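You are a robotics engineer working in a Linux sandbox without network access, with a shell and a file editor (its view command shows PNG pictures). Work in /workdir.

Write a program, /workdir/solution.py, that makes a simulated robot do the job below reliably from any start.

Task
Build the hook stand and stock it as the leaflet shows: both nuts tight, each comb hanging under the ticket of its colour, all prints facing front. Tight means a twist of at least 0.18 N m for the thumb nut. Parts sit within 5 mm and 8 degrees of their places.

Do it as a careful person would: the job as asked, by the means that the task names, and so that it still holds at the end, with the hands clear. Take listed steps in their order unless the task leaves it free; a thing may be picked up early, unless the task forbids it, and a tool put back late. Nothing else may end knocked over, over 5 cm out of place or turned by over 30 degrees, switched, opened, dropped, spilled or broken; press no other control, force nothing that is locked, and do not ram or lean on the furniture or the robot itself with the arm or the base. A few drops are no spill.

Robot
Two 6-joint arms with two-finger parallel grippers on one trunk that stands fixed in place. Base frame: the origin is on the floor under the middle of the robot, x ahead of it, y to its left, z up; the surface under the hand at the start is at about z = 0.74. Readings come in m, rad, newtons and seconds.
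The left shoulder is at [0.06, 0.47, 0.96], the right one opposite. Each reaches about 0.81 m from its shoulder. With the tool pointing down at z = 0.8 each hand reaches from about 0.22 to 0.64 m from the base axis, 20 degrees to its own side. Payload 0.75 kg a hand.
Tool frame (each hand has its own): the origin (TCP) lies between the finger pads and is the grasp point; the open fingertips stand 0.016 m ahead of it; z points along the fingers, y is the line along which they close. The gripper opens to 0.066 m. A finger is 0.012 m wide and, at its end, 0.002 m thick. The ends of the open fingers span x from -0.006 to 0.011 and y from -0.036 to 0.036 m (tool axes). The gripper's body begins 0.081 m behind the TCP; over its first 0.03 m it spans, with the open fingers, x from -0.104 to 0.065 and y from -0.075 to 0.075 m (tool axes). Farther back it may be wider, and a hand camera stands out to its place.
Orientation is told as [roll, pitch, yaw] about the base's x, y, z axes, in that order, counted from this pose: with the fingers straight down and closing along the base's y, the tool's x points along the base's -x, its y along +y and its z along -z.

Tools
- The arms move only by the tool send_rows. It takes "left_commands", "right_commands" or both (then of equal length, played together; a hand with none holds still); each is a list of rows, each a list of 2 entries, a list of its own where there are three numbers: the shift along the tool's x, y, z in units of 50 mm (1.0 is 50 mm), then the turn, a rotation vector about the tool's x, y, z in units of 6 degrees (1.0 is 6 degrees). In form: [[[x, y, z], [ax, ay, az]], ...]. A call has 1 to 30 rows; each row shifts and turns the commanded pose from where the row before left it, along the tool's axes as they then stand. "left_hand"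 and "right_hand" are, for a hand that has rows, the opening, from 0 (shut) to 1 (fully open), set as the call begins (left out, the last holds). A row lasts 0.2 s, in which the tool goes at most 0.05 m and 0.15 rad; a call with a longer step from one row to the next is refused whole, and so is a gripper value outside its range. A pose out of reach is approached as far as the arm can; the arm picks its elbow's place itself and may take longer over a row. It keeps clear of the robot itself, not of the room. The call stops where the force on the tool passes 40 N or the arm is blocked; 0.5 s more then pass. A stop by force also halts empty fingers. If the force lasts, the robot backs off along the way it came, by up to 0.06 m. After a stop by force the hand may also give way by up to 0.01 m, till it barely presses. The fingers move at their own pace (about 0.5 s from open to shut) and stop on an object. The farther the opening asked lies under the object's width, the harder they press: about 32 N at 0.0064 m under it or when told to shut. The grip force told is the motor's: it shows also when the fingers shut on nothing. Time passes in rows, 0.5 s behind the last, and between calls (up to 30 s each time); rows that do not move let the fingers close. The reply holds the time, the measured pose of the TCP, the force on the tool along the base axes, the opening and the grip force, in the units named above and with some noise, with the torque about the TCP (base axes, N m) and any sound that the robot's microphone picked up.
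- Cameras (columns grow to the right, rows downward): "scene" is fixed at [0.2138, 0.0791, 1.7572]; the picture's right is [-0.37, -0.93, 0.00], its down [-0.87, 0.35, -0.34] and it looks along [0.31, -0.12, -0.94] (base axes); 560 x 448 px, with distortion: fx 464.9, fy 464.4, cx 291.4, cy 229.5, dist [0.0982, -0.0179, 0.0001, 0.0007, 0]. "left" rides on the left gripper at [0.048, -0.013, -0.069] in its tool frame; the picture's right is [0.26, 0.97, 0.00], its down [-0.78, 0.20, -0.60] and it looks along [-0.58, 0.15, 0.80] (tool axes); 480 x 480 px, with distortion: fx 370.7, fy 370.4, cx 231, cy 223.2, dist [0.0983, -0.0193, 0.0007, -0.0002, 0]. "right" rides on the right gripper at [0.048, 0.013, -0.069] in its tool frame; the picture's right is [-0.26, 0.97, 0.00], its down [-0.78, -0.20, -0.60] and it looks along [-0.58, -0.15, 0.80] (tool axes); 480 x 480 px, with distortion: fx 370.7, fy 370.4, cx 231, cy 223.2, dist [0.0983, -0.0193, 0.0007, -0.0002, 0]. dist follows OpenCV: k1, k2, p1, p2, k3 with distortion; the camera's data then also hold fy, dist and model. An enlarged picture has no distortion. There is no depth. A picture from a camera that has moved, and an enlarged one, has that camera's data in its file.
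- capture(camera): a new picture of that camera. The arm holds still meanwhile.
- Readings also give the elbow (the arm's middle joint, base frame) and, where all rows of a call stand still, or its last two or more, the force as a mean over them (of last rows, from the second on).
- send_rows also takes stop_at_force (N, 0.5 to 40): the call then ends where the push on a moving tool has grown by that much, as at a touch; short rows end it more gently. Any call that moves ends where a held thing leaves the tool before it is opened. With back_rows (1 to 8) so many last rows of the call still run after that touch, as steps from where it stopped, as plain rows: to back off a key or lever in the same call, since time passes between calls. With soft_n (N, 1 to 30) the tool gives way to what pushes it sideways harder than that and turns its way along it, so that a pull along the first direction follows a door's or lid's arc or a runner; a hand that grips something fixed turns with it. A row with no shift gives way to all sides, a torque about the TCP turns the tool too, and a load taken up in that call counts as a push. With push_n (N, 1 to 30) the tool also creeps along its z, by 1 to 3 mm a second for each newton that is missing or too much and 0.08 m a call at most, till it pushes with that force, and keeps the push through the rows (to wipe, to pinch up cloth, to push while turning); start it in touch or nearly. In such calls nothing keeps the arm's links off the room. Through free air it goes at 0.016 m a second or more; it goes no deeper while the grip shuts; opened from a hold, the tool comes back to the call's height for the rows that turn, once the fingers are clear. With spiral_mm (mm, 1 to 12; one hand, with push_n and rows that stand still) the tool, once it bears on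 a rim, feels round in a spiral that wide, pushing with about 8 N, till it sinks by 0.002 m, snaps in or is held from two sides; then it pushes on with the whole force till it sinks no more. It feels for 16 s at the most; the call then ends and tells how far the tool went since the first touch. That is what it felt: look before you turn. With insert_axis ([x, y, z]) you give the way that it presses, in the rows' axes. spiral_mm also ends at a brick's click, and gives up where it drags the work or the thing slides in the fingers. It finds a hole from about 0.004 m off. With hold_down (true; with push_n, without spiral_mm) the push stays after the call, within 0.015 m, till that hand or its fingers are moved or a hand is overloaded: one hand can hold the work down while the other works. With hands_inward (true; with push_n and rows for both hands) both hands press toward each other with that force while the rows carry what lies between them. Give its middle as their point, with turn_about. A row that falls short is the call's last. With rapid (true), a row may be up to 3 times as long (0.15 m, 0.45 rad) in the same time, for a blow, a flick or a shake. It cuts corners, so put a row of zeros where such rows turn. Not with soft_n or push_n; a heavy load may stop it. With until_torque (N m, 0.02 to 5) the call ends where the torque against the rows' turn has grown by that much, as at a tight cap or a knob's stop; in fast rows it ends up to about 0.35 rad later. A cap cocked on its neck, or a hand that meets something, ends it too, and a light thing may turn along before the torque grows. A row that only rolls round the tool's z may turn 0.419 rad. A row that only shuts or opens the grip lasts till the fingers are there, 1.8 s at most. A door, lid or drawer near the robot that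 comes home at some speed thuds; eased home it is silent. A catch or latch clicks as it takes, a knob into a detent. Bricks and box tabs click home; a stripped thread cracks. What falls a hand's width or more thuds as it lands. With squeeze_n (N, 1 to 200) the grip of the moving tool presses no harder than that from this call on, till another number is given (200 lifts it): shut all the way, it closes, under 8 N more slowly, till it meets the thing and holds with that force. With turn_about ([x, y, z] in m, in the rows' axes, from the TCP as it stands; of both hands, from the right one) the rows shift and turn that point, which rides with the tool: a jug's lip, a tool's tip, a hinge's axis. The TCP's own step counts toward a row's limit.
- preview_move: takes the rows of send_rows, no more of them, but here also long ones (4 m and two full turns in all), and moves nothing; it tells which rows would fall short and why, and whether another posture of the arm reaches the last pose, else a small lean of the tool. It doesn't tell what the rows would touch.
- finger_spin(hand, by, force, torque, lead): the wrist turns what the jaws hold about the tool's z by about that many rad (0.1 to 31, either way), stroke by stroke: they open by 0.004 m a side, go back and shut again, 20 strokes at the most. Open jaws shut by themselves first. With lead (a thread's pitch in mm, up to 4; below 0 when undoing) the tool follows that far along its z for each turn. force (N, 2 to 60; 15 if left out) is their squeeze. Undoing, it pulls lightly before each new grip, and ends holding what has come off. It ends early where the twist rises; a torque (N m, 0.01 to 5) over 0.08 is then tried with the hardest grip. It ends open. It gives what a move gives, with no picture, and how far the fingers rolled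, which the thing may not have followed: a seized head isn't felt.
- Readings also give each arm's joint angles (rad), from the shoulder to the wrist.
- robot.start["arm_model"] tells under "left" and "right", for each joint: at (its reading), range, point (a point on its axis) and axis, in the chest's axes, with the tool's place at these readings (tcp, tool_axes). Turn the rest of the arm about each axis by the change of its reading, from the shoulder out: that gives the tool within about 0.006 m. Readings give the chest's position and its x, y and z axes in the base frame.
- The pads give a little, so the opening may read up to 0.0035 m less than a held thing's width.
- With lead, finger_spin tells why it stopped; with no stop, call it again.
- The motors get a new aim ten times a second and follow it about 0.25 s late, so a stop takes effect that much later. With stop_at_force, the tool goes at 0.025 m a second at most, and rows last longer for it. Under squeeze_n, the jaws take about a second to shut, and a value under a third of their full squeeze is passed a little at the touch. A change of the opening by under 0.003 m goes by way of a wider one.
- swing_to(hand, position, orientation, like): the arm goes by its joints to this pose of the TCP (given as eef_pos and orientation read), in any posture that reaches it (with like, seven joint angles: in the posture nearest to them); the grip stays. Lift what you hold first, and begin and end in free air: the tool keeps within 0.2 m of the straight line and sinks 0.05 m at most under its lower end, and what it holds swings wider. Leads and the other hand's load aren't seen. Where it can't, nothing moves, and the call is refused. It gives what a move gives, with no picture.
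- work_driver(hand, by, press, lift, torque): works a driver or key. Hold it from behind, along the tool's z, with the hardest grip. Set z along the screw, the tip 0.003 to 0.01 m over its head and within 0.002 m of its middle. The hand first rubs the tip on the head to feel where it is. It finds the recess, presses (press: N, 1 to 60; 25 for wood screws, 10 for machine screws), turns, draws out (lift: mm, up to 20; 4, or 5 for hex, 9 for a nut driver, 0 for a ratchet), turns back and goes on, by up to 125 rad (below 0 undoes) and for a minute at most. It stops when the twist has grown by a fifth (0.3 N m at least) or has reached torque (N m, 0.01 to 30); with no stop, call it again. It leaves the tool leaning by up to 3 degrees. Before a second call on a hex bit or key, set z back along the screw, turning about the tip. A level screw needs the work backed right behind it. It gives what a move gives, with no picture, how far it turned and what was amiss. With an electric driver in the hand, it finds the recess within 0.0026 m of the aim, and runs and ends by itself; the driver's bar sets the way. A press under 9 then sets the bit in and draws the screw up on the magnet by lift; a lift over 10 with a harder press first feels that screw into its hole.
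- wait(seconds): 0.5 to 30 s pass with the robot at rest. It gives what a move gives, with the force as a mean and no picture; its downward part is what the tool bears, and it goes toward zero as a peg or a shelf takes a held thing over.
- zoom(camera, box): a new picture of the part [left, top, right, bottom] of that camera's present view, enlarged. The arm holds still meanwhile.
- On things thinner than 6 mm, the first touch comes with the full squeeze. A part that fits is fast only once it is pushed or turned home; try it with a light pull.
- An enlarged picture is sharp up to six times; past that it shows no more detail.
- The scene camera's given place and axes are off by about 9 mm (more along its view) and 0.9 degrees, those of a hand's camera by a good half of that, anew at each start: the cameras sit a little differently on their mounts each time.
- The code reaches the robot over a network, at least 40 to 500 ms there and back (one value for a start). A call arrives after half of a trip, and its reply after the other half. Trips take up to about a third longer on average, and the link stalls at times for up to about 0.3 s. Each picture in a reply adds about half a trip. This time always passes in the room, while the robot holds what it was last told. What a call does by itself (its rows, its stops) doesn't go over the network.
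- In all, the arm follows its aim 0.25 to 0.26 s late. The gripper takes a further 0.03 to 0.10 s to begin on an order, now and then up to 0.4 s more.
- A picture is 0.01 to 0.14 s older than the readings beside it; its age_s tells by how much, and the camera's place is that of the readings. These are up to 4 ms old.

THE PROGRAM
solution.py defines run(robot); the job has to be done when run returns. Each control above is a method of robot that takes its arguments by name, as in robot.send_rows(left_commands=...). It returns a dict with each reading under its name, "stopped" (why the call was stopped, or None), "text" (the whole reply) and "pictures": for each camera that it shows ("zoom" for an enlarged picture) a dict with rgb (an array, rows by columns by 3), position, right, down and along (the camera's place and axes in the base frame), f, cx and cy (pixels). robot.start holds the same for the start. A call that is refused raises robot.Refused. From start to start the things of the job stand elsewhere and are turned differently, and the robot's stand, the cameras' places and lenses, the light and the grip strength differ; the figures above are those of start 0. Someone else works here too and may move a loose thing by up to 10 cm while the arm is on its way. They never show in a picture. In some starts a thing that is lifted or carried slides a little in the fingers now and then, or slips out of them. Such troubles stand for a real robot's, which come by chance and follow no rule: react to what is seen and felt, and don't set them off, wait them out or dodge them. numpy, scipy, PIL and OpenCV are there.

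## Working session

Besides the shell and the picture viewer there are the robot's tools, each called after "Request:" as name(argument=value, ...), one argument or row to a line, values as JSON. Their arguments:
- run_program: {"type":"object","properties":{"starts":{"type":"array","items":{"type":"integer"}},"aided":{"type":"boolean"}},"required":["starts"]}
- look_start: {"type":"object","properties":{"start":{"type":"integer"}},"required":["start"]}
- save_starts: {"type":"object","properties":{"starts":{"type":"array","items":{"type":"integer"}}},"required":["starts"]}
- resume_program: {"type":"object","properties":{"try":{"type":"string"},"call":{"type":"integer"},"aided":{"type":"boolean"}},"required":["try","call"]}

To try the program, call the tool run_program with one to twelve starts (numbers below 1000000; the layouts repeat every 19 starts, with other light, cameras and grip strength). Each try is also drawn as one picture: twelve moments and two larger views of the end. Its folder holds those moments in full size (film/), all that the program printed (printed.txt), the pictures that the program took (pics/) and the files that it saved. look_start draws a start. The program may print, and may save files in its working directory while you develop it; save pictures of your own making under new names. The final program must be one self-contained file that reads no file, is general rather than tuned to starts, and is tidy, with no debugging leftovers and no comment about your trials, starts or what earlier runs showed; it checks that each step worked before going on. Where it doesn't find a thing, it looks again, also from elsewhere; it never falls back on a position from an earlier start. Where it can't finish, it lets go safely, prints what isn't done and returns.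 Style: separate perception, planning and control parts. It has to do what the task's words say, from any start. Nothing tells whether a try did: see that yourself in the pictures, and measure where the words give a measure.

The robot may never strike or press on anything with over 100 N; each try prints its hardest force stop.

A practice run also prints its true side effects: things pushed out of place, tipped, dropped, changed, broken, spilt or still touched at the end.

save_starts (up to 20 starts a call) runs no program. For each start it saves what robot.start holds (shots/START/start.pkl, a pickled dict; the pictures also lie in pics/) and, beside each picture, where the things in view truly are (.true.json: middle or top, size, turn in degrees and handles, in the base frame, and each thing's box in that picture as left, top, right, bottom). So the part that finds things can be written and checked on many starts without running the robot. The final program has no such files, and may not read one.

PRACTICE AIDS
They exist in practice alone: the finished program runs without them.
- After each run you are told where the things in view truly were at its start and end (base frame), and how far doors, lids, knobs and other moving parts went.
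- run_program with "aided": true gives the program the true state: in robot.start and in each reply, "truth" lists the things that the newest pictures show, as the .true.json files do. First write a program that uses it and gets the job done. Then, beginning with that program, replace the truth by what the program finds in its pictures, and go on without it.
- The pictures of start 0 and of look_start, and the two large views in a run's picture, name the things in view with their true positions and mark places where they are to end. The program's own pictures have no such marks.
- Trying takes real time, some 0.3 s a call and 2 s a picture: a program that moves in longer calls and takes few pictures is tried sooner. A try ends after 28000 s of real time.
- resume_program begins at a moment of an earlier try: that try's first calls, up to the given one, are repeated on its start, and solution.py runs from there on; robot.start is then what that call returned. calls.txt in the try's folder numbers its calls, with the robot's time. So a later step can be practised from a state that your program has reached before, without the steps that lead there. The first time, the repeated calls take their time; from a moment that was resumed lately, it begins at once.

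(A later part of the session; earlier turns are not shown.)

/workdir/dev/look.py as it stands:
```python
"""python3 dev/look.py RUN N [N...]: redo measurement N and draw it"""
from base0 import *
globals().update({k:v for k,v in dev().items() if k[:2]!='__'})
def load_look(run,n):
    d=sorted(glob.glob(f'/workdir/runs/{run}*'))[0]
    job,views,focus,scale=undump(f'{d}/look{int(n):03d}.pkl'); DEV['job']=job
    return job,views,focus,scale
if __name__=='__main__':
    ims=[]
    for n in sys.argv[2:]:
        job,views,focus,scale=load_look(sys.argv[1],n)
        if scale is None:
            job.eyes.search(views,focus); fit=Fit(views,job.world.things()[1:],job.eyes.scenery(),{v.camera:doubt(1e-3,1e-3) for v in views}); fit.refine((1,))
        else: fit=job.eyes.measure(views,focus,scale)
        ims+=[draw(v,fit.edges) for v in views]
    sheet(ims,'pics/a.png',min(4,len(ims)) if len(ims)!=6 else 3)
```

Request:
run_program(
  starts=[137,34,28,53],
  aided=true,
)

```text
start 137: the program ran to its end; ended at 421 s after 315 calls; force stops 0; side effects: none; picture: runs/046_start137/film.png
truly, at the start (base frame, m): hook stand base middle [0.534, 0.041, 0.762], turned -87.0 degrees; upright middle [0.555, 0.295, 0.829], turned -90.0 degrees; upright middle [0.555, 0.355, 0.829], turned -90.0 degrees; dotted back panel middle [0.42, 0.43, 0.812], turned 0.0 degrees; hook bar middle [0.39, 0.047, 0.751], turned 89.0 degrees; display hook middle [0.334, -0.183, 0.779], turned -90.0 degrees; green comb middle [0.547, -0.285, 0.801], turned -90.0 degrees; green ticket middle [0.365, 0.29, 0.766], turned -90.0 degrees; display hook middle [0.334, -0.235, 0.779], turned -90.0 degrees; pink comb middle [0.467, -0.205, 0.801], turned -90.0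 degrees; pink ticket middle [0.445, 0.29, 0.766], turned -90.0 degrees; display hook middle [0.334, -0.287, 0.779], turned -90.0 degrees; orange comb middle [0.547, -0.205, 0.801], turned -90.0 degrees; orange ticket middle [0.365, 0.36, 0.766], turned -90.0 degrees; display hook middle [0.334, -0.339, 0.779], turned -90.0 degrees; purple comb middle [0.467, -0.285, 0.801], turned -90.0 degrees
truly, at the end (base frame, m): hook stand base middle [0.373, 0.025, 0.762], turned -90.0 degrees; upright middle [0.555, 0.295, 0.829], turned -90.0 degrees; upright middle [0.555, 0.355, 0.829], turned -90.0 degrees; dotted back panel middle [0.42, 0.43, 0.812], turned 0.0 degrees; hook bar middle [0.408, -0.407, 0.751], turned -179.0 degrees; display hook middle [0.334, -0.183, 0.779], turned -90.0 degrees; green comb middle [0.547, -0.285, 0.801], turned -90.0 degrees; green ticket middle [0.365, 0.29, 0.766], turned -90.0 degrees; display hook middle [0.334, -0.235, 0.779], turned -90.0 degrees; pink comb middle [0.467, -0.205, 0.801], turned -90.0 degrees; pink ticket middle [0.445, 0.29, 0.766], turned -90.0 degrees; display hook middle [0.334, -0.287, 0.779], turned -90.0 degrees; orange comb middle [0.547, -0.205, 0.801], turned -90.0 degrees; orange ticket middle [0.365, 0.36, 0.766], turned -90.0 degrees; display hook middle [0.334, -0.339, 0.779], turned -90.0 degrees; purple comb middle [0.467, -0.285, 0.801], turned -90.0 degrees
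The stand is built and stocked.
TRUE base [0.373, 0.025, 0.762] -90.0 upright: 182,330,89 y0 t0; 182,270,89 y0 t0 | panel: 47,405,72 y90 t0 | bar: 35,-432,11 y-89 t0 | hook: -39,-208,39 y0 t0; -39,-260,39 y0 t0; -39,-312,39 y0 t0; -39,-364,39 y0 t0 | comb: o174,-230,61 y0 t2; p94,-230,61 y0 t2; g174,-310,61 y0 t2; p94,-310,61 y0 t2 | ticket: o-8,335,26 y0 t0; g-8,265,26 y0 t0; p72,265,26 y0 t0
real 494 cpu 107

start 34: the program ran to its end; ended at 359 s after 263 calls; force stops 0; side effects: none; picture: runs/046_start34/film.png
truly, at the start (base frame, m): hook stand base middle [0.594, -0.056, 0.762], turned -85.0 degrees; upright middle [0.655, 0.195, 0.829], turned -90.0 degrees; upright middle [0.655, 0.255, 0.829], turned -90.0 degrees; dotted back panel middle [0.52, 0.33, 0.812], turned 0.0 degrees; hook bar middle [0.458, -0.063, 0.751], turned -91.0 degrees; display hook middle [0.434, -0.283, 0.779], turned -90.0 degrees; green comb middle [0.647, -0.385, 0.801], turned -90.0 degrees; green ticket middle [0.465, 0.19, 0.766], turned -90.0 degrees; display hook middle [0.434, -0.335, 0.779], turned -90.0 degrees; pink comb middle [0.567, -0.305, 0.801], turned -90.0 degrees; pink ticket middle [0.545, 0.19, 0.766], turned -90.0 degrees; display hook middle [0.434, -0.387, 0.779], turned -90.0 degrees; orange comb middle [0.647, -0.305, 0.801], turned -90.0 degrees; orange ticket middle [0.465, 0.26, 0.766], turned -90.0 degrees; display hook middle [0.421, -0.518, 0.754], turned 75.0 degrees; purple comb middle [0.567, -0.385, 0.801], turned -90.0 degrees
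truly, at the end (base frame, m): hook stand base middle [0.387, -0.035, 0.762], turned -90.0 degrees; upright middle [0.655, 0.195, 0.829], turned -90.0 degrees; upright middle [0.655, 0.255, 0.829], turned -90.0 degrees; dotted back panel middle [0.52, 0.33, 0.812], turned 0.0 degrees; hook bar middle [0.509, -0.509, 0.751], turned 0.0 degrees; display hook middle [0.434, -0.283, 0.779], turned -90.0 degrees; green comb middle [0.647, -0.385, 0.801], turned -90.0 degrees; green ticket middle [0.465, 0.19, 0.766], turned -90.0 degrees; display hook middle [0.434, -0.335, 0.779], turned -90.0 degrees; pink comb middle [0.567, -0.305, 0.801], turned -90.0 degrees; pink ticket middle [0.545, 0.19, 0.766], turned -90.0 degrees; display hook middle [0.434, -0.387, 0.779], turned -90.0 degrees; orange comb middle [0.647, -0.305, 0.801], turned -90.0 degrees; orange ticket middle [0.465, 0.26, 0.766], turned -90.0 degrees; display hook middle [0.507, -0.439, 0.779], turned 90.0 degrees; purple comb middle [0.567, -0.385, 0.801], turned -90.0 degrees
halted at upright call 263
real 421 cpu 98

start 28: the program ran to its end; ended at 768 s after 561 calls; force stops 0; side effects: hooks sign is still touched; picture: runs/046_start28/film.png
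truly, at the start (base frame, m): hook stand base middle [0.474, 0.057, 0.762], turned -87.0 degrees; upright middle [0.555, 0.295, 0.829], turned -90.0 degrees; upright middle [0.555, 0.355, 0.829], turned -90.0 degrees; dotted back panel middle [0.42, 0.43, 0.812], turned 0.0 degrees; hook bar middle [0.338, 0.027, 0.751], turned -92.0 degrees; display hook middle [0.334, -0.183, 0.779], turned -90.0 degrees; green comb middle [0.547, -0.285, 0.801], turned -90.0 degrees; green ticket middle [0.365, 0.29, 0.766], turned -90.0 degrees; display hook middle [0.334, -0.235, 0.779], turned -90.0 degrees; pink comb middle [0.467, -0.205, 0.801], turned -90.0 degrees; pink ticket middle [0.445, 0.29, 0.766], turned -90.0 degrees; display hook middle [0.334, -0.287, 0.779], turned -90.0 degrees; orange comb middle [0.547, -0.205, 0.801], turned -90.0 degrees; orange ticket middle [0.365, 0.36, 0.766], turned -90.0 degrees; display hook middle [0.334, -0.339, 0.779], turned -90.0 degrees; purple comb middle [0.467, -0.285, 0.801], turned -90.0 degrees
truly, at the end (base frame, m): hook stand base middle [0.379, 0.026, 0.762], turned -90.0 degrees; upright middle [0.555, 0.295, 0.829], turned -90.0 degrees; upright middle [0.555, 0.355, 0.829], turned -90.0 degrees; dotted back panel middle [0.42, 0.43, 0.812], turned 0.0 degrees; hook bar middle [0.269, 0.042, 0.751], turned 90.0 degrees; display hook middle [0.334, -0.183, 0.779], turned -90.0 degrees; green comb middle [0.547, -0.285, 0.801], turned -90.0 degrees; green ticket middle [0.365, 0.29, 0.766], turned -90.0 degrees; display hook middle [0.334, -0.235, 0.779], turned -90.0 degrees; pink comb middle [0.467, -0.205, 0.801], turned -90.0 degrees; pink ticket middle [0.445, 0.29, 0.766], turned -90.0 degrees; display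 hook middle [0.334, -0.287, 0.779], turned -90.0 degrees; orange comb middle [0.547, -0.205, 0.801], turned -90.0 degrees; orange ticket middle [0.365, 0.36, 0.766], turned -90.0 degrees; purple comb middle [0.467, -0.285, 0.801], turned -90.0 degrees; purple ticket middle [0.445, 0.36, 0.766], turned -90.0 degrees
[111 210s 234r] TROUBLE Missing('the base is not where it should be') ['pick:2428', 'grip:2383', 'approach:2368', 'sight:1256']
[375 550s 625r] TROUBLE Trouble('something is in the way of the left hand') ['deliver:2661', 'release:2634', 'right:2619', 'creep:2298']
[557 759s 870r] TROUBLE Trouble('the sign does not go in') ['carry:2673', 'deliver:2656', 'off:3221', 'insert:2555']
[561 767s 879r] TROUBLE Trouble('there is no place from which to watch the sign') ['deliver:2656', 'off:3221', 'insert:2540', 'lookout:1999']
halted at sign call 561
real 879 cpu 185

start 53: the program ran to its end; ended at 404 s after 266 calls; force stops 0; side effects: none; picture: runs/046_start53/film.png
truly, at the start (base frame, m): hook stand base middle [0.594, -0.056, 0.762], turned -85.0 degrees; upright middle [0.655, 0.195, 0.829], turned -90.0 degrees; upright middle [0.655, 0.255, 0.829], turned -90.0 degrees; dotted back panel middle [0.52, 0.33, 0.812], turned 0.0 degrees; hook bar middle [0.458, -0.063, 0.751], turned -91.0 degrees; display hook middle [0.434, -0.283, 0.779], turned -90.0 degrees; green comb middle [0.647, -0.385, 0.801], turned -90.0 degrees; green ticket middle [0.465, 0.19, 0.766], turned -90.0 degrees; display hook middle [0.434, -0.335, 0.779], turned -90.0 degrees; pink comb middle [0.567, -0.305, 0.801], turned -90.0 degrees; pink ticket middle [0.545, 0.19, 0.766], turned -90.0 degrees; display hook middle [0.434, -0.387, 0.779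], turned -90.0 degrees; orange comb middle [0.647, -0.305, 0.801], turned -90.0 degrees; orange ticket middle [0.465, 0.26, 0.766], turned -90.0 degrees; display hook middle [0.421, -0.518, 0.754], turned 75.0 degrees; purple comb middle [0.567, -0.385, 0.801], turned -90.0 degrees
truly, at the end (base frame, m): hook stand base middle [0.388, -0.033, 0.762], turned -91.0 degrees; upright middle [0.655, 0.195, 0.829], turned -90.0 degrees; upright middle [0.655, 0.255, 0.829], turned -90.0 degrees; dotted back panel middle [0.52, 0.33, 0.812], turned 0.0 degrees; hook bar middle [0.51, -0.508, 0.751], turned 0.0 degrees; display hook middle [0.434, -0.283, 0.779], turned -90.0 degrees; green comb middle [0.647, -0.385, 0.801], turned -90.0 degrees; green ticket middle [0.465, 0.19, 0.766], turned -90.0 degrees; display hook middle [0.434, -0.335, 0.779], turned -90.0 degrees; pink comb middle [0.567, -0.305, 0.801], turned -90.0 degrees; pink ticket middle [0.545, 0.19, 0.766], turned -90.0 degrees; display hook middle [0.434, -0.387, 0.779], turned -90.0 degrees; orange comb middle [0.647, -0.305, 0.801], turned -90.0 degrees; orange ticket middle [0.465, 0.26, 0.766], turned -90.0 degrees; display hook middle [0.507, -0.436, 0.779], turned 89.0 degrees; purple comb middle [0.567, -0.385, 0.801], turned -90.0 degrees
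halted at upright call 266
real 454 cpu 95
```

```bash
cd /workdir && for r in 046_start137 046_start28; do n=$(grep -n "CARRY sign" runs/$r/log.txt | head -1 | cut -d: -f1); echo == $r; tail -n +$n runs/$r/log.txt | grep -v "  path\|truth" | cut -c1-250 | sed 's/lag \[[^]]*\]//' | head -95; done
```

```text
== 046_start137
[150 230s 257r] CARRY sign left cost 0.18 width 4 open [22. 22.] from [293.5 316.2 746.   -0.1   0. ] to [319.7  16.8 757.6  -0.2  17. ] depth 6 z [ 0.   1.7 -9.8] [ 2.9  1.7 -9.4] xz 0.2 strain 0.00 0.00
[152 236s 261r]  look29 x1.0 063_left:0.77/490 | sign:0.98/85 | left hand [-0.1 -0.9  1.1 -0.   0.   0.2]; sign [-0.   0.2  0.   0.  -0.2 -0. ]; base [ 0.8 -0.1  0.  -0.   0.  -0.1] 0.6s
[154 239s 262r]    step err [-0.  -0.8  2. ] 0.1d  F [ 0.9 -2.8  4.9] 
[155 240s 263r]    step err [ 0.8 -0.7  1.6] 0.2d  F [ 0.8 -2.1  5.5] 
[156 240s 264r]  look30 x1.0 064_left:0.72/443 | sign:0.80/105 | left hand [ 0.2 -0.3  0.3  0.   0.1  0. ]; sign [ 0.1  0.1  0.   0.1 -0.1  0.1] 0.6s
[157 241s 265r]    step err [-0.7 -0.  -0.1] 0.1d  F [ 2.3 -1.9  5.4] 
[158 242s 265r]    step err [-0.4  0.3 -0. ] 0.1d  F [ 0.9 -1.2  5. ] 
[159 243s 266r]    step err [ 0.5 -0.7 -0.7] 0.2d  F [ 1.2 -2.   4.3] 
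[160 244s 266r]   width 0.0 -> 3.0 force 33.0
[164 255s 277r]   lookout [181.2 -66.  236.2] 3.1s
[170 265s 288r]  look31 x1.0 065_zoom:0.95/250 066_zoom:0.80/379 067_zoom:0.77/379 068_right:0.79/348 069_left:0.77/373 | sign:0.69/456 base:0.84/1250 | left hand [ 1.7 -0.2 -0.8  0.1  0.1 -0.1]; right hand [ 0.3 -1.6 -0.9 -0.3  0.4  0.1]; sign [-0.1
[170 265s 288r]   watch: s 33.0 off [ 1.4 -3.8  1.3  0.9 -3.8  0.2] turn 1.7 spread [1.3 1.  1.4 1.  2.2 1. ]
[171 269s 290r]    step err [ 0.  -1.1 -0.3] 0.6d  F [  6.1 -15.4  -4.4] s 26.0 off [ 0.2 -1.1 -0.3 -0.5 -1.1  0.4]
[172 270s 291r]    step err [ 0.1 -1.6 -0.9] 0.3d  F [-5.4 14.5  0.7] s 18.5 off [-0.4 -1.8 -0.4 -0.3 -1.8  0.2]
[173 271s 292r]    step err [ 0.9  0.  -0.6] 0.3d  F [ 0.6 -3.   4.6] s 14.0 off [0.4 0.  0.  0.5 0.  0.4]
[174 272s 292r]    step err [-0.4  1.6 -1.2] 0.2d  F [-1.8  7.3  3.7] s 10.8 off [-0.5  1.6  0.1 -0.1  1.6 -0.1]
[175 272s 293r]    step err [ 1.  -0.7  1.2] 0.3d  F [-4.7 14.8  1.2] s 11.0 off [ 0.8 -0.7  0.2  1.3 -0.7 -0.1]
[179 272s 298r]  look32 x1.0 070_zoom:0.94/250 071_zoom:0.79/344 072_zoom:0.77/400 073_left:0.65/362 | sign:0.66/394 base:0.82/962 | left hand [-1.6  0.1  0.8  0.2 -0.2  0. ]; right hand [ 2.3  0.4 -2.1 -0.   0.9  0. ]; sign [-0.3 -1.   2.   2.  -0.2
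[179 272s 298r]   watch: s 9.8 off [-1.  -0.8  0.1 -0.3 -0.8 -0. ] turn 1.7 spread [1.7 1.  1.8 1.1 2.4 1. ]
[180 276s 299r]    step err [-0.4 -0.4 -0.1] 0.2d  F [  5.  -15.8  -4.5] s 8.8 off [-0.7 -0.5 -0.1 -0.3 -0.5 -0.1]
[181 277s 300r]    step err [ 0.4  0.8 -0.5] 0.3d  F [ 1.8 -6.9 -3.6] s 7.3 off [ 0.   0.7 -0.1  0.4  0.7  0.1]
[182 277s 301r]    step err [ 1.2 -1.1  0.6] 0.5d  F [-4.8 13.   1.6] s 7.3 off [ 0.9 -1.  -0.3  1.5 -1.   0.3]
[183 278s 302r]    step err [ 0.7 -0.2  0.5] 0.2d  F [  5.  -14.1  -4.6] s 20.5 off [ 0.9 -0.2  0.3  0.7 -0.2  0.5]
[184 280s 303r]    step err [-0.5  0.8 -0.3] 0.1d  F [ 0.8 -0.1  2.5] s 19.3 off [-0.5  0.8 -0.1 -0.4  0.8 -0.1]
[185 281s 304r]    step err [ 1.7 -2.1  1.3] 0.2d  F [-5.2 13.3  2.1] s 15.3 off [ 1.7 -2.   0.8  1.8 -2.   1.1]
[186 282s 305r]    step err [-0.1 -1.3  1.6] 0.3d  F [ 1.4 -5.5  2.5] s 13.5 off [ 0.7 -1.3 -0.   0.4 -1.3  0.4]
[187 282s 306r]    step err [-0.1  0.  -0.2] 0.3d  F [ 1.  -3.2  4.6] s 9.8 off [ 0.2 -0.3 -0.2 -0.1 -0.3  0.2]
[188 283s 306r]    step err [-0.1  0.6 -0.8] 0.2d  F [ 0.2 -2.8  3.5] s 6.0 off [-0.   0.5 -0.2 -0.   0.5  0.1]
[189 284s 307r]    step err [ 0.7 -0.6  1.9] 0.5d  F [-5.7 12.3  6.5] s 4.8 off [ 0.7 -0.4 -0.3  0.7 -0.4  0.6]
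[190 285s 308r]    step err [ 0.5 -0.9  2.7] 0.3d  F [-4.   6.1  6.2] s 4.5 off [ 1.3 -1.5 -0.6  1.1 -1.5  0.8]
[191 286s 309r]    step err [ 0.4 -0.7  5.1] 0.5d  F [-0.3 -4.9 12.5] s 3.8 off [ 2.  -2.3 -0.9  1.8 -2.3  0.9]
[192 287s 310r]    step err [-0.1 -0.4  8.9] 0.3d  F [-6.1  7.8 15.7] s 3.8 off [ 2.  -2.7 -1.1  1.8 -2.7  0.9]
[197 288s 315r]  look33 x1.0 074_zoom:0.93/250 075_zoom:0.84/306 076_zoom:0.81/353 077_left:0.68/367 | sign:0.68/371 base:0.86/900 | left hand [-0.2 -0.3  0.1  0.1  0.   0. ]; right hand [ 1.4 -0.  -0.3  0.   0.4 -0. ]; sign [ 0.6 -0.4 -0.   0.6  0.9
[197 288s 315r]   watch: s 3.8 off [ 0.3 -2.5  0.   0.6 -2.5  0.2] turn 0.5 spread [1.7 1.1 1.8 1.1 2.5 1. ]
[198 291s 317r]    step err [-0.3  0.8  0.5] 0.2d  F [  5.6 -15.6  -5.4] s 11.3 off [-0.4  0.8 -0.1 -0.1  0.8  0.1]
[199 292s 318r]    step err [ 0.5  1.8 -0.5] 0.4d  F [ 3.6 -8.5 -5.6] s 17.0 off [-0.2  1.9  0.3  0.4  1.9  0.1]
[204 292s 324r]  look34 x1.0 078_zoom:0.93/250 079_zoom:0.79/395 080_zoom:0.71/397 081_right:0.73/356 082_left:0.69/374 | sign:0.59/496 base:0.82/1250 | left hand [ 1.9 -0.5 -0.7 -0.2  0.2  0. ]; right hand [-2.3 -0.5  0.7  0.1 -0.7 -0.1]; sign [ 1.2
[204 292s 324r]   watch: s 17.8 off [0.8 2.2 0.6 1.6 2.2 0.4] turn 0.7 spread [1.5 1.2 1.6 1.  2.3 0.9]
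[205 296s 327r]    step err [-0.7 -0.9  0.1] 0.3d  F [-4.7 13.4  2.5] s 15.3 off [-0.3 -0.9 -0.5 -0.7 -0.9  0. ]
[206 297s 328r]    step err [ 0.1 -0.2 -0.3] 0.3d  F [-0.1 -3.1  2.9] s 11.5 off [ 0.1 -0.3 -0.2 -0.1 -0.3  0.3]
[207 298s 329r]    step err [ 0.   0.3 -0.5] 0.3d  F [ 1.2 -3.3  3.8] s 9.5 off [ 0.1  0.3 -0.3 -0.1  0.3  0.2]
[211 298s 333r]  look35 x1.0 083_zoom:0.93/250 084_zoom:0.82/346 085_zoom:0.81/400 086_left:0.68/368 | sign:0.65/397 base:0.86/960 | left hand [-1.6  0.1  0.6  0.2 -0.1  0.1]; right hand [ 1.4  0.3 -1.1 -0.1  0.6 -0. ]; sign [-0.6 -0.   1.2  0.3 -0.3
[211 298s 333r]   watch: s 7.8 off [-1.1  0.3 -0.1 -1.5  0.3  0.3] turn 0.3 spread [1.7 1.  1.6 1.1 2.5 1. ]
[212 301s 335r]    step err [ 0.  -0.2  0.3] 0.3d  F [-5.6 12.1  2.2] s 7.0 off [-0.  -0.1 -0.1 -0.4 -0.1  0.2]
[213 302s 336r]    step err [0.2 0.  0.5] 0.4d  F [ 0.4 -5.1  4.2] s 4.5 off [ 0.4 -0.  -0.1 -0.1  0.   0.2]
[214 302s 336r]    step err [0.  0.1 2.8] 0.1d  F [-2.2  1.7  8. ] s 4.3 off [ 0.5  0.1 -0.  -0.1  0.1  0.2]
[215 303s 337r]    step err [ 0.3 -0.3  5.4] 0.4d  F [-0.2 -4.  13.8] s 3.8 off [ 1.  -0.2 -0.2  0.5 -0.2  0.3]
[216 304s 338r]    step err [ 0.3 -0.4  8.9] 0.2d  F [-3.2 -0.9 19.2] s 3.8 off [ 1.5 -0.7 -0.4  0.7 -0.6  0.3]
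[221 305s 344r]  look36 x1.0 087_zoom:0.94/250 088_zoom:0.73/267 089_zoom:0.83/345 090_left:0.68/367 | sign:0.62/320 base:0.84/904 | left hand [-0.1 -0.6 -0.1  0.1 -0.2  0. ]; right hand [1.3 0.2 0.  0.  0.4 0.1]; sign [ 0.7 -0.3 -0.1  0.3  0.5  0.3]
[221 305s 344r]   watch: s 3.8 off [ 1.2 -1.1  0.3 -0.1 -1.  -0.2] turn 0.8 spread [2.4 1.1 1.8 1.1 3.5 1.1]
[222 308s 346r]    step err [ 1.4 -0.8  0.3] 0.2d  F [ 0.4 -2.1 -6.8] s 11.0 off [ 1.4 -1.  -0.   1.7 -1.   0.2]
[223 309s 347r]    step err [ 0.7  1.2 -0.4] 0.2d  F [  5.3 -13.8  -5.2] s 17.0 off [0.2 1.2 0.1 0.5 1.2 0.4]
[223 309s 350r]   lookout [ 199.  -167.   156.4] 3.0s
[229 315s 364r]  look37 x1.0 091_zoom:0.95/250 092_zoom:0.81/372 093_zoom:0.88/397 094_right:0.83/335 095_left:0.73/373 | sign:0.73/453 base:0.87/1250 | left hand [ 1.5 -0.6 -0.9 -0.1  0.1  0. ]; right hand [-0.3 -0.7 -0.1 -0.2  0.   0. ]; sign [ 1.2
[229 315s 364r]   watch: s 19.5 off [2.7 2.  1.5 3.7 2.  1.8] turn 4.3 spread [1.1 1.2 1.  0.7 2.3 0.7]
[230 319s 366r]    step err [-1.1  0.3  0.2] 0.1d  F [-5.3 13.6  2.8] s 15.8 off [-0.6  0.3 -0.6 -0.8  0.3 -0.4]
[231 320s 367r]    step err [-0.8 -0.3  0.5] 0.1d  F [-4.1 10.7  2.9] s 12.8 off [-0.7 -0.2 -0.4 -0.5 -0.2 -0.4]
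[232 321s 368r]    step err [ 0.  -2.7  1.5] 0.6d  F [ 1.  -3.3  3.5] s 11.3 off [-0.  -2.8 -0.5 -0.2 -2.8  0.8]
[236 321s 373r]  look38 x1.0 096_zoom:0.94/250 097_zoom:0.79/372 098_zoom:0.78/416 099_left:0.73/370 | sign:0.69/391 base:0.84/1000 | left hand [-3.7  1.1  2.2  0.3 -0.3 -0.2]; right hand [ 0.2  0.5 -1.5 -0.   0.5 -0. ]; sign [-0.4 -0.4  3.7  1.4 -0.
[236 321s 373r]   watch: s 9.5 off [-2.6 -1.4 -0.3 -3.8 -1.4  0.4] turn 1.3 spread [1.  1.1 0.9 0.7 2.2 0.9]
[237 324s 375r]    step err [-0.6  0.8 -0.1] 0.4d  F [-1.5  4.3  2.4] s 8.5 off [-0.4  0.8  0.2 -0.8  0.8 -0.4]
[238 325s 375r]    step err [-0.3  0.8 -2.1] 0.7d  F [-5.1 14.5  2.7] s 5.5 off [-0.4  1.   0.5 -0.5  1.  -0.7]
[239 326s 376r]    step err [-1.9  0.3 -1.5] 0.5d  F [  5.8 -14.6  -4.8] s 20.0 off [-2.3  0.5 -0.7 -2.   0.5 -1.6]
[240 327s 377r]    step err [-0.3 -0.6 -0.7] 0.3d  F [-5.3 12.   3. ] s 14.5 off [-0.8 -0.6 -0.2 -0.2 -0.6 -0.5]
[241 328s 379r]    step err [ 0.4 -1.6 -0.8] 0.4d  F [-3.2  5.8  2.5] s 11.0 off [ 0.1 -1.8 -0.1  0.5 -1.8  0.3]
[242 329s 380r]    step err [ 1.3 -0.2 -0.8] 0.5d  F [  5.6 -16.3  -4.1] s 9.0 off [ 1.1 -0.2 -0.   1.5 -0.2  0.2]
[243 330s 381r]    step err [1.2 0.3 1. ] 0.2d  F [-5.2 13.9  0.4] s 9.0 off [1.5 0.3 0.1 1.5 0.3 0. ]
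[244 330s 381r]    step err [-0.   0.3  0. ] 0.1d  F [ 0.9 -3.1  2.9] s 8.0 off [-0.1  0.3  0.1  0.1  0.3  0. ]
[245 331s 382r]    step err [-0.4  1.1  0.1] 0.3d  F [-2.1  6.4  4.2] s 5.0 off [-0.5  1.2  0.4 -0.3  1.2 -0.2]
[246 332s 383r]    step err [ 1.  -1.9  2.6] 0.3d  F [-6.9 14.7  3.5] s 4.8 off [ 0.6 -1.7  0.   1.1 -1.7 -0.2]
[247 333s 385r]    step err [ 0.  -0.3  5.9] 0.3d  F [-0.2 -4.5 13.3] s 4.5 off [ 0.8 -2.   0.1  1.2 -2.   0. ]
[248 334s 385r]    step err [ 0.1 -0.6  8.8] 0.2d  F [-3.  -1.  17.4] s 4.5 off [ 0.9 -2.7 -0.2  1.4 -2.7 -0. ]
[253 335s 392r]  look39 x1.0 100_zoom:0.94/250 101_zoom:0.76/277 102_zoom:0.67/334 103_left:0.70/369 | sign:0.72/392 base:0.77/825 | left hand [ 2.  -0.7 -1.  -0.2  0.3 -0.1]; right hand [ 0.6 -0.2  1.4 -0.  -0.2  0.1]; sign [ 0.3  0.5 -2.3 -1.2  0.4
[253 335s 392r]   watch: s 5.8 off [ 2.  -3.9  0.1  2.9 -3.9  0.1] turn 1.6 spread [1.  1.1 1.1 0.8 2.1 0.9]
[254 339s 394r]    step err [0.6 0.  1.4] 0.2d  F [  5.  -13.8  -6.1] s 13.8 off [0.9 0.  0.7 1.2 0.  0.5]
[255 340s 395r]    step err [-0.9  0.7  0.5] 0.2d  F [  6.  -14.1  -5.8] s 20.5 off [-0.4  0.7  0.1 -0.3  0.7 -0.2]
[260 340s 401r]  look40 x1.0 104_zoom:0.94/250 105_zoom:0.85/370 106_zoom:0.83/410 107_right:0.79/331 108_left:0.70/371 | sign:0.69/467 base:0.86/1250 | left hand [-1.5  1.4  1.   0.1 -0.1  0.1]; right hand [-0.4 -0.1 -0.4 -0.  -0.1 -0.1]; sign [-1. 
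[260 340s 401r]   watch: s 20.5 off [-1.7  1.9 -0.8 -1.7  1.9 -1.2] turn 0.5 spread [1.2 1.2 0.9 0.7 2.6 0.8]
[261 344s 404r]    step err [-0.8  0.6 -0.3] 0.6d  F [-5.2 12.7  2.7] s 19.5 off [-0.8  0.6 -0.3 -0.8  0.6 -0.4]
[262 345s 405r]    step err [ 0.  -0.7  0.4] 0.2d  F [-2.3  4.5  3.6] s 15.3 off [ 0.2 -0.5 -0.  -0.1 -0.5  0.1]
[263 346s 405r]    step err [ 0.8  0.3 -0.3] 0.1d  F [-3.6  7.3  2.7] s 11.8 off [ 0.9  0.2 -0.2  0.8  0.2 -0.1]
[264 346s 406r]    step err [ 0.6  0.4 -0.3] 0.1d  F [ 2.3 -3.2  3.4] s 9.5 off [0.7 0.4 0.1 0.9 0.4 0.1]
[268 346s 411r]  look41 x1.0 109_zoom:0.94/250 110_zoom:0.73/345 111_zoom:0.71/413 112_left:0.69/370 | sign:0.70/390 base:0.77/974 | left hand [ 1.8 -0.9 -1.2 -0.2  0.2  0. ]; right hand [ 0.2  0.2 -0.4  0.   0.2  0. ]; sign [ 0.4  0.  -2.1 -0.5  0.1
[268 346s 411r]   watch: s 10.3 off [ 1.4 -0.3 -0.1  2.2 -0.3  0.3] turn 0.6 spread [1.  1.1 1.  0.8 2.  0.8]
[269 350s 413r]    step err [ 0.3 -0.5 -0.2] 0.2d  F [ 2.5 -4.7  1. ] s 9.0 off [ 0.1 -0.5  0.   0.5 -0.5 -0. ]
[270 350s 414r]    step err [ 0.  -1.1 -0.1] 0.3d  F [-1.3 -0.5  5. ] s 6.0 off [ 0.2 -1.2 -0.4  0.  -1.2  0.2]
[271 351s 415r]    step err [ 0.7 -1.8  2. ] 0.6d  F [ 0.6 -4.1  4.8] s 5.0 off [ 0.9 -2.  -0.5  0.5 -2.   0.5]
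[272 352s 416r]    step err [ 0.5 -2.1  2.6] 0.8d  F [-1.6  3.8  3.2] s 4.8 off [ 0.9 -2.1 -0.6  0.1 -2.1  0.4]
[273 353s 417r]    step err [-0.9 -0.9  1.7] 0.1d  F [-0.8 -1.5  4.9] s 0.3 off [ 0.1 -3.1 -0.5 -0.9 -3.1  0.7]
[274 354s 418r]    step err [0.  0.  2.1] 0.0d  F [-3.5  4.   6.5] s -0.5 off [ 0.1 -3.1 -0.6 -0.9 -3.   0.5]
[276 356s 419r]   width 22.0 -> 21.8 force 0.0
[277 357s 420r]    step err [ 1.  -0.3 -0.3] 0.4d  F [  5.5 -15.2  -5.6] 
[278 358s 421r]    step err [-0.3 -0.4  0.8] 0.3d  F [  5.1 -15.4  -4.5] 
[279 359s 422r]    step err [ 1.9  0.5 -0.6] 0.3d  F [ 0.4 -3.7  3.9] 
[280 360s 423r]    step err [-0.2  0.6  0.1] 0.3d  F [  5.3 -14.9  -5. ] 
== 046_start28
[204 340s 382r] CARRY sign left cost 0.18 width 4 open [22. 22.] from [284.4 335.7 746.    0.2   0. ] to [318.5  37.2 757.5  -0.   17.1] depth 6 z [-0.   1.7 -9.8] [ 2.9  1.7 -9.4] xz 0.2 strain 0.00 0.00
[206 346s 387r]  look38 x1.0 089_left:0.77/522 | sign:0.94/82 | left hand [ 0.2 -1.2  0.2  0.1  0.1  0.1]; sign [ 0.  -0.   0.  -0.1 -0.1  0. ]; base [ 0.2 -0.1  0.1 -0.   0.   0. ] 0.5s
[208 349s 388r]    step err [-0.3 -0.3  2.1] 0.4d  F [ 1.1 -2.3  5. ] 
[209 350s 389r]    step err [-1.2  0.5  1.4] 0.5d  F [ 1.8 -2.3  4.5] 
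[210 350s 390r]  look39 x1.0 090_left:0.65/449 | sign:0.79/114 | left hand [ 0.1  0.   0.2 -0.2 -0.  -0.1]; sign [ 0.  -0.1  0.  -0.1  0.1 -0.1]; base [-0.  0.  0.  0.  0.  0.] 0.5s
[211 352s 392r]    step err [ 0.1 -0.5  0.2] 0.6d  F [-5.8  3.6  3.8] 
[212 352s 392r]    step err [ 1.4 -0.4 -0.1] 0.5d  F [-4.6  3.4  3.6] 
[213 353s 393r]    step err [-1.1  0.6 -1.1] 0.3d  F [ 1.1 -2.2  5.1] 
[214 354s 394r]   width 0.0 -> 2.7 force 29.7
[218 366s 408r]   lookout [ 147.7 -123.9  236.2] 3.7s
[225 375s 421r]  look40 x1.0 091_zoom:0.84/227 092_zoom:0.78/250 093_zoom:0.81/371 094_zoom:0.71/387 095_right:0.85/504 096_left:0.79/339 | sign:0.68/400 base:0.81/1477 | left hand [ 0.4  0.1 -1.2  0.   0.1  0. ]; right hand [ 0.6 -0.3 -2.  -0.2  0.5
[225 375s 421r]   watch: s 31.5 off [ 0.3  6.4  1.6  1.1  6.5 -0.8] turn 1.3 spread [0.9 1.2 1.4 1.2 2.2 0.9]
[226 380s 424r]    step err [-0.2  0.8 -2.9] 0.5d  F [-5.9 13.   2.2] s 24.0 off [-1.1  0.8 -0.4 -1.6  0.8 -1.2]
[227 381s 425r]    step err [-1.6 -1.   0.1] 0.2d  F [-4.3 13.9  2.1] s 20.3 off [-1.  -1.  -0.6 -1.4 -1.  -0.8]
[228 382s 426r]    step err [ 0.3 -1.9  2.1] 0.5d  F [-2.   3.   2.8] s 16.5 off [ 1.3 -1.9  0.2  0.9 -1.9  1.1]
[229 383s 427r]    step err [-1.1  1.8 -1.6] 0.5d  F [ 1.6 -3.9  3.4] s 10.3 off [-0.6  1.8 -0.3 -1.6  1.8  0.3]
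[230 384s 428r]    step err [-0.1  1.4 -1. ] 0.2d  F [-5.4 14.5  1.7] s 8.8 off [-0.3  1.4  0.   0.1  1.4  0.2]
[235 384s 436r]  look41 x1.0 097_zoom:0.88/233 098_zoom:0.76/250 099_zoom:0.95/379 100_zoom:0.85/385 101_left:0.59/340 | sign:0.73/356 base:0.83/1225 | left hand [-1.8  0.   0.5  0.1 -0.2 -0. ]; right hand [ 2.6  0.8 -1.1 -0.2  0.8  0. ]; sign [ 0.3 
[235 384s 436r]   watch: s 6.3 off [-1.7  2.2  0.8 -2.2  2.2 -0.7] turn 3.3 spread [1.3 1.3 1.7 1.4 2.  1.1]
[236 389s 439r]    step err [ 0.2 -1.6 -0.5] 0.1d  F [  6.2 -14.7  -4.6] s 20.0 off [-0.  -1.6 -0.1 -0.  -1.6 -0.1]
[237 390s 441r]    step err [-0.4 -0.1  1.4] 0.1d  F [ 0.3 -3.5  5. ] s 16.3 off [ 0.2 -0.1  0.2  0.3 -0.1  0.2]
[238 391s 442r]    step err [-0.1 -0.7  0.5] 0.1d  F [-3.6  6.5  2.7] s 12.5 off [ 0.3 -0.7  0.   0.1 -0.7 -0. ]
[239 392s 444r]    step err [-0.4  0.4 -0.7] 0.2d  F [ 1.4 -4.   3.2] s 9.3 off [-0.3  0.3 -0.2 -0.5  0.3  0. ]
[240 393s 445r]    step err [-0.7  1.5 -1.3] 0.3d  F [-1.3  4.2  2.4] s 5.0 off [-0.7  1.6  0.3 -0.9  1.6 -0.4]
[241 394s 446r]    step err [ 0.3 -0.9  1.4] 0.2d  F [-6.3 15.8  3.8] s 3.5 off [ 0.3 -0.9  0.1  0.4 -0.9 -0.3]
[242 395s 447r]    step err [ 0.1 -0.2  3. ] 0.1d  F [-2.3  3.1  8.2] s 3.5 off [ 0.5 -1.1  0.2  0.5 -1.1 -0.2]
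[243 396s 448r]    step err [ 0.1 -0.5  5.5] 0.3d  F [-1.  -4.5 13.8] s 3.0 off [ 0.8 -1.7  0.2  0.7 -1.7 -0.1]
[244 397s 450r]    step err [-0.4 -0.7  8.6] 0.6d  F [-3.2 -1.3 18.5] s 2.8 off [ 0.6 -2.5 -0.2  0.7 -2.5  0. ]
[246 399s 452r]   width 22.0 -> 21.9 force 0.0
[247 400s 453r]    step err [-0.5  2.5 -3.6] 0.2d  F [ 3.5 -8.7 -0.7] 
[248 401s 454r]    step err [0.9 0.4 0.1] 0.2d  F [-3.9 14.4  2.8] 
[249 403s 455r]    step err [ 0.  -0.4  1. ] 0.3d  F [ 1.7 -2.5  3.5] 
[250 404s 456r]    step err [-0.5 -0.1 -0.3] 0.4d  F [ 1.2 -3.5  3.3] 
[251 404s 457r]   width 22.0 -> 21.9 force 0.1
[255 406s 463r]  look42 x1.0 102_zoom:0.62/301 103_left:0.76/533 104_zoom:0.66/419 | sign:0.60/268 | left hand [ 1.3 -1.8 -1.2 -0.3  0.2  0. ]; right hand [ 0.2 -0.6  0.2  0.  -0.1  0.2]; sign [-1.  -1.2  0.   0.4  2.6 -3.8]; base [ 0.  -0.9 -0.2  0.
[256 410s 465r]    step err [-1.3 -1.  -0.8] 0.5d  F [-5.2 14.1  1.2] 
[257 411s 466r]    step err [-2.2  0.3 -0.4] 0.3d  F [ 0.6 -3.5  4.1] 
[258 412s 466r]    step err [0.8 1.1 0.9] 0.4d  F [-5.3 12.6  3.9] 
[259 413s 467r]    step err [ 0.4 -0.8 -0.5] 0.3d  F [-4.5 12.1  2.8] 
[260 414s 468r]   width 22.0 -> 21.9 force 0.0
[261 415s 468r]    step err [ 0.4 -0.6  0.1] 0.2d  F [  5.4 -15.7  -4.2] 
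[262 416s 469r]    step err [ 1.3  1.4 -0.3] 0.2d  F [ 0.6 -3.   3.6] 
[263 417s 470r]    step err [ 0.4  2.7 -2.3] 0.7d  F [-2.6  9.3  2.6] 
[264 418s 471r]    step err [-1.3 -0.1  0.2] 0.2d  F [-2.   4.1  1.6] 
[265 419s 472r]   width 22.0 -> 22.0 force 0.5
[270 421s 478r]  look43 x1.0 105_zoom:0.63/308 106_left:0.75/533 107_zoom:0.82/421 108_zoom:0.84/360 | sign:0.68/384 | left hand [ 0.  -0.5 -0.2  0.1 -0.1 -0. ]; right hand [ 0.6  0.   0.4 -0.4  0.2 -0.4]; sign [-1.1 -0.6  0.   1.7  2.8 -1.3]; base [
[271 425s 480r]    step err [ 0.7 -0.8  0.5] 0.3d  F [-4.9 12.5  2.6] 
[272 426s 481r]    step err [ 0.7 -0.5 -2.1] 0.3d  F [-2.2  7.5  1.7] 
[273 427s 482r]    step err [-0.6 -1.   0.9] 0.3d  F [ 0.6 -2.9  3. ] 
[274 428s 483r]    step err [-0.7 -0.1  0.6] 0.4d  F [ 0.5 -3.2  3.1] 
[275 430s 485r]   width 3.0 -> 5.5 force 9.8
[276 431s 486r]    step err [-2.   1.7 -0. ] 0.5d  F [-9.  19.4  5.6] 
[277 432s 487r]    step err [-1.1 -0.3  1.2] 0.6d  F [-8.4 16.6  5. ] 
[278 433s 488r]    step err [-0.6 -0.1  0.5] 0.2d  F [-3.  -1.   9.2] 
[279 434s 489r]   width 22.0 -> 21.9 force 0.1
[280 436s 490r]    step err [ 2.3 -2.6 -0.7] 0.5d  F [  4.3 -15.8  -4.8] 
[281 436s 491r]    step err [ 1.8 -0.3  0.3] 0.2d  F [  5.4 -15.5  -5. ] 
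[282 438s 492r]    step err [-1.5  0.3 -1.9] 0.4d  F [-1.8  0.6  4.5] 
[283 439s 493r]    step err [-3.2 -0.9 -1. ] 0.5d  F [-7.3 12.3  1.8] 
[284 440s 493r]   width 22.0 -> 22.2 force 1.8
[289 441s 501r]  look44 x1.0 109_zoom:0.66/307 110_left:0.75/529 111_zoom:0.63/430 112_zoom:0.67/367 | sign:0.62/407 | left hand [-0.1 -0.7 -0.4 -0.  -0.   0. ]; right hand [ 0.4  0.5  0.2 -0.1  0.1 -0. ]; sign [-0.8  0.1  0.   0.6  2.4 -0.5]; base [
[289 441s 501r]  done; misfit [11.2 25.6] False
[289 441s 501r] CHECKPOINT 289 
[289 441s 501r]  route sign 0.18 0.0s
[289 441s 501r] CARRY sign left cost 0.18 width 4 open [22. 22.] from [315.4  34.9 753.3  -6.1   8.3] to [318.6  36.7 757.3  -0.5  16.9] depth 6 z [-1.5 -1.2 -9.8] [ 2.8 -1.8 -9.4] xz -0.1 strain 0.00 0.01
[292 452s 508r]  look45 x1.0 113_left:0.79/609 | sign:0.86/86 | left hand [-0.5 -0.6 -0.  -0.1  0.2 -0. ]; sign [ 0.7 -0.1  0.   0.1  1.   6. ]; base [ 0.2  0.1  0.   0.1 -0.1  0.4] 0.8s
[294 456s 509r]    step err [ 1.1 -0.7 -0.2] 0.4d  F [-6.6 10.9  2.6] 
[295 457s 510r]    step err [ 1.3 -0.2  0.5] 0.4d  F [ 1.9 -1.3  4.2] 
[296 457s 512r]  look46 x1.0 114_left:0.65/382 | sign:0.55/108 | left hand [ 0.2 -0.1 -0.7 -0.1  0.1 -0. ]; sign [ 0.3 -0.1  0.  -0.1  1.6  0.7]; base [-0.6  0.9 -0.   0.1 -0.   0. ] 0.9s
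[297 459s 513r]    step err [-0.  -0.2  0.5] 0.2d  F [-6.2  7.8  3.1] 
[298 460s 513r]    step err [0.9 0.1 0.3] 0.2d  F [ 2.7 -2.   4.2] 
[299 461s 514r]    step err [ 0.3  0.  -0.6] 0.3d  F [ 1.5 -0.9  3.3] 
[300 462s 515r]   width 0.0 -> 3.0 force 30.2
[302 466s 522r]   lookout [181.2 -65.9 236.2] 4.2s
[309 476s 536r]  look47 x1.0 115_zoom:0.84/254 116_zoom:0.67/254 117_zoom:0.67/358 118_zoom:0.67/336 119_right:0.76/381 120_left:0.76/343 | sign:0.50/384 base:0.78/1500 | left hand [ 0.1  1.6 -1.6  0.   0.1  0.1]; right hand [ 0.1 -2.7 -3.6  0.6  0.2
[309 476s 538r]  look48 x3.5 115_zoom:0.84/250 116_zoom:0.66/250 117_zoom:0.67/362 118_zoom:0.67/334 119_right:0.75/377 120_left:0.75/343 | sign:0.48/376 | left hand [ 0.2  0.3 -0.8  0.  -0.1  0.1]; right hand [ 0.4 -0.3 -0.5  0.1  0.2 -0. ]; sign [-
[309 476s 538r]   watch: s 37.0 off [-0.6  6.2 -8.2 -5.   7.2  6.5] turn 7.4 spread [ 1.7 15.2  2.5  1.6  2.8  1.6]
[310 484s 543r]    step err [-0.1  1.2 -0.4] 0.3d  F [-3.5 11.6  0.1] s 36.8 off [-0.2  1.2  0.2 -0.3  1.2 -0.3]
[316 484s 552r]  look49 x1.0 121_zoom:0.94/195 122_zoom:0.68/250 123_zoom:0.72/361 124_zoom:0.67/405 125_right:0.77/370 126_left:0.72/345 | sign:0.54/452 base:0.79/1445 | left hand [ 0.2  0.1 -0.5  0.1  0.   0. ]; right hand [ 0.7  0.5 -0.  -0.1  0.1
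[316 484s 554r]  look50 x3.5 121_zoom:0.94/195 122_zoom:0.68/250 123_zoom:0.80/335 124_zoom:0.73/412 125_right:0.84/362 126_left:0.72/344 | sign:0.71/424 | left hand [ 0.1 -0.6 -0.2  0.1  0.   0. ]; right hand [ 0.2  0.1 -0.2 -0.   0.   0. ]; sign [-
[316 484s 554r]   watch: s 37.0 off [ -1.9 -12.3  -0.9  -2.  -12.3  -1.5] turn 3.6 spread [1.8 1.6 1.7 1.4 2.4 1.7]
[317 492s 558r]    step err [ 0.3 -0.7 -1. ] 0.3d  F [  4.4 -12.4  -3.3] s 25.5 off [-0.1 -0.7 -0.1 -0.1 -0.7 -0.2]
[318 493s 560r]    step err [-0.5  2.4 -1.4] 0.6d  F [-4.1  6.3  2.8] s 18.5 off [-1.1  2.2 -0.1 -0.9  2.3 -1.1]
[319 494s 561r]    step err [ 1.2 -2.4  2.4] 0.4d  F [-4.1 10.6  2.1] s 16.5 off [ 2.2 -2.4  0.9  1.8 -2.4  1. ]
[320 495s 562r]    step err [-0.3 -1.6  1.3] 0.7d  F [ 1.2 -3.4  4.3] s 13.3 off [ 0.5 -1.6 -0.3  0.1 -1.6  0.4]
[321 496s 563r]    step err [ 0.5 -1.4  1.4] 0.2d  F [-4.9 11.6  1.4] s 11.3 off [ 0.4 -1.4 -0.   0.6 -1.4  0.1]
[326 496s 571r]  look51 x1.0 127_zoom:0.94/227 128_zoom:0.68/250 129_zoom:0.83/354 130_zoom:0.81/403 131_left:0.54/344 | sign:0.66/366 base:0.79/1212 | left hand [-0.  -0.2 -0.4  0.   0.   0. ]; right hand [ 2.3  0.8 -1.9 -0.2  0.9  0. ]; sign [-0.3 
[326 496s 571r]   watch: s 10.5 off [ 0.  -1.9 -0.1  0.5 -1.9 -0.1] turn 1.6 spread [1.7 1.2 1.7 1.5 2.4 1.5]
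[327 501s 574r]    step err [ 0.4 -1.   0.4] 0.2d  F [  5.  -13.1  -4.3] s 9.8 off [ 0.4 -1.  -0.1  0.5 -1.   0.3]
[328 502s 575r]    step err [-0.4 -0.3 -0.6] 0.4d  F [ 3.8 -7.7 -3.5] s 8.3 off [-0.4 -0.5 -0.5 -0.3 -0.5  0.4]
[329 503s 576r]    step err [-0.1  0.7  0.3] 0.3d  F [ 0.9 -1.9  3.9] s 5.5 off [-0.3  0.6 -0.3 -0.   0.6  0.4]
[330 504s 577r]    step err [ 0.2 -1.1  1.3] 0.9d  F [-4.3  7.   4.8] s 3.8 off [-0.3 -1.  -0.7  0.5 -1.   0.9]
[331 505s 578r]    step err [-0.3 -1.1  2.2] 0.3d  F [-2.4  3.7  5.8] s 3.0 off [-0.5 -2.2 -0.9  0.2 -2.1  1.2]
[332 506s 579r]    step err [-0.4 -0.8  5.3] 0.5d  F [-4.   0.6 13.6] s 2.5 off [-0.9 -3.1 -1.4  0.  -3.1  1.6]
[333 507s 580r]    step err [ 0.4 -0.8  8.8] 0.3d  F [-6.   5.4 20.1] s 2.5 off [-0.6 -4.1 -1.7  0.6 -4.   1.7]
```

```bash
cd /workdir && rm -f pics/a.png && python3 dev/look.py 046_start28 42 44 | cut -c1-400; for r in 046_start137; do tail -n 22 runs/$r/log.txt | grep -v "  path\|truth" | cut -c1-330 | sed 's/lag \[[^]]*\]//' ; done
```

```text
[0 0s 2r]  look1 x1.0 102_zoom:0.62/301 103_left:0.76/533 104_zoom:0.66/419 | sign:0.60/268 | left hand [ 1.32 -1.76 -1.19 -0.31  0.17  0.01]; right hand [ 0.23 -0.58  0.21  0.04 -0.14  0.17]; sign [-1.03 -1.21  0.    0.39  2.59 -3.76]; base [ 0.02 -0.92 -0.16  0.16  0.05  0.04] 1.6s
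[0 0s 3r]  look2 x1.0 109_zoom:0.66/307 110_left:0.75/529 111_zoom:0.63/430 112_zoom:0.67/367 | sign:0.62/407 | left hand [-0.11 -0.73 -0.44 -0.01 -0.05  0.03]; right hand [ 0.4   0.46  0.17 -0.15  0.07 -0.05]; sign [-0.78  0.08  0.    0.62  2.38 -0.48]; base [ 0.04  0.03 -0.22 -0.12  0.02 -0.07] 1.7s
[276 356s 419r]   width 22.0 -> 21.8 force 0.0
[277 357s 420r]    step err [ 1.  -0.3 -0.3] 0.4d  F [  5.5 -15.2  -5.6] 
[278 358s 421r]    step err [-0.3 -0.4  0.8] 0.3d  F [  5.1 -15.4  -4.5] 
[279 359s 422r]    step err [ 1.9  0.5 -0.6] 0.3d  F [ 0.4 -3.7  3.9] 
[280 360s 423r]    step err [-0.2  0.6  0.1] 0.3d  F [  5.3 -14.9  -5. ] 
[281 361s 424r]   width 22.0 -> 21.9 force 0.0
[286 362s 431r]  look42 x1.0 113_zoom:1.00/250 114_left:0.87/444 115_zoom:0.71/422 116_zoom:0.71/351 | sign:0.78/370 | left hand [ 2.  -0.  -0.7 -0.1  0.2  0.2]; right hand [-0.5  0.  -0.7  0.1  0.1 -0.2]; sign [-0.6  0.5 -0.  -0.1  6.9  0.1]; base [ 0.   0.2  0.1  0.   0.  -0. ] 1.6s
[286 362s 431r]  done; misfit [ 7.4 23.9] True
[286 362s 431r] CHECKPOINT 286 
[287 362s 434r]  search43 base 0.92 [380.9  16.1 739.9  -0.4   0.3] 0.9s
[304 396s 474r]  look44 x1.0 118_left:0.84/895 119_zoom:0.82/1033 120_zoom:0.79/661 121_right:0.87/873 122_zoom:0.80/876 123_zoom:0.83/995 124_zoom:0.74/353 125_zoom:0.92/442 126_zoom:0.87/219 127_zoom:0.99/312 | sign:0.99/246 hook:0.88/841 hook:0.91/833 hook:0.89/891 hook:0.89/723 | left hand [ 1.6  0.8 -0.8 -0.3  0.  -0.1]; ri
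[308 420s 489r] CHECKPOINT 308 
[308 420s 489r] CHECKPOINT 308 
The stand is built and stocked.
TRUE base [0.373, 0.025, 0.762] -90.0 upright: 182,330,89 y0 t0; 182,270,89 y0 t0 | panel: 47,405,72 y90 t0 | bar: 35,-432,11 y-89 t0 | hook: -39,-208,39 y0 t0; -39,-260,39 y0 t0; -39,-312,39 y0 t0; -39,-364,39 y0 t0 | comb: o174,-230,61 y0 t2; p94,-230,61 y0 t2; g174,-310,61 y0 t2; p94,-310,61 y0 t2 | ticket: o-8,335,26 y0 t0; 
real 494 cpu 107
```

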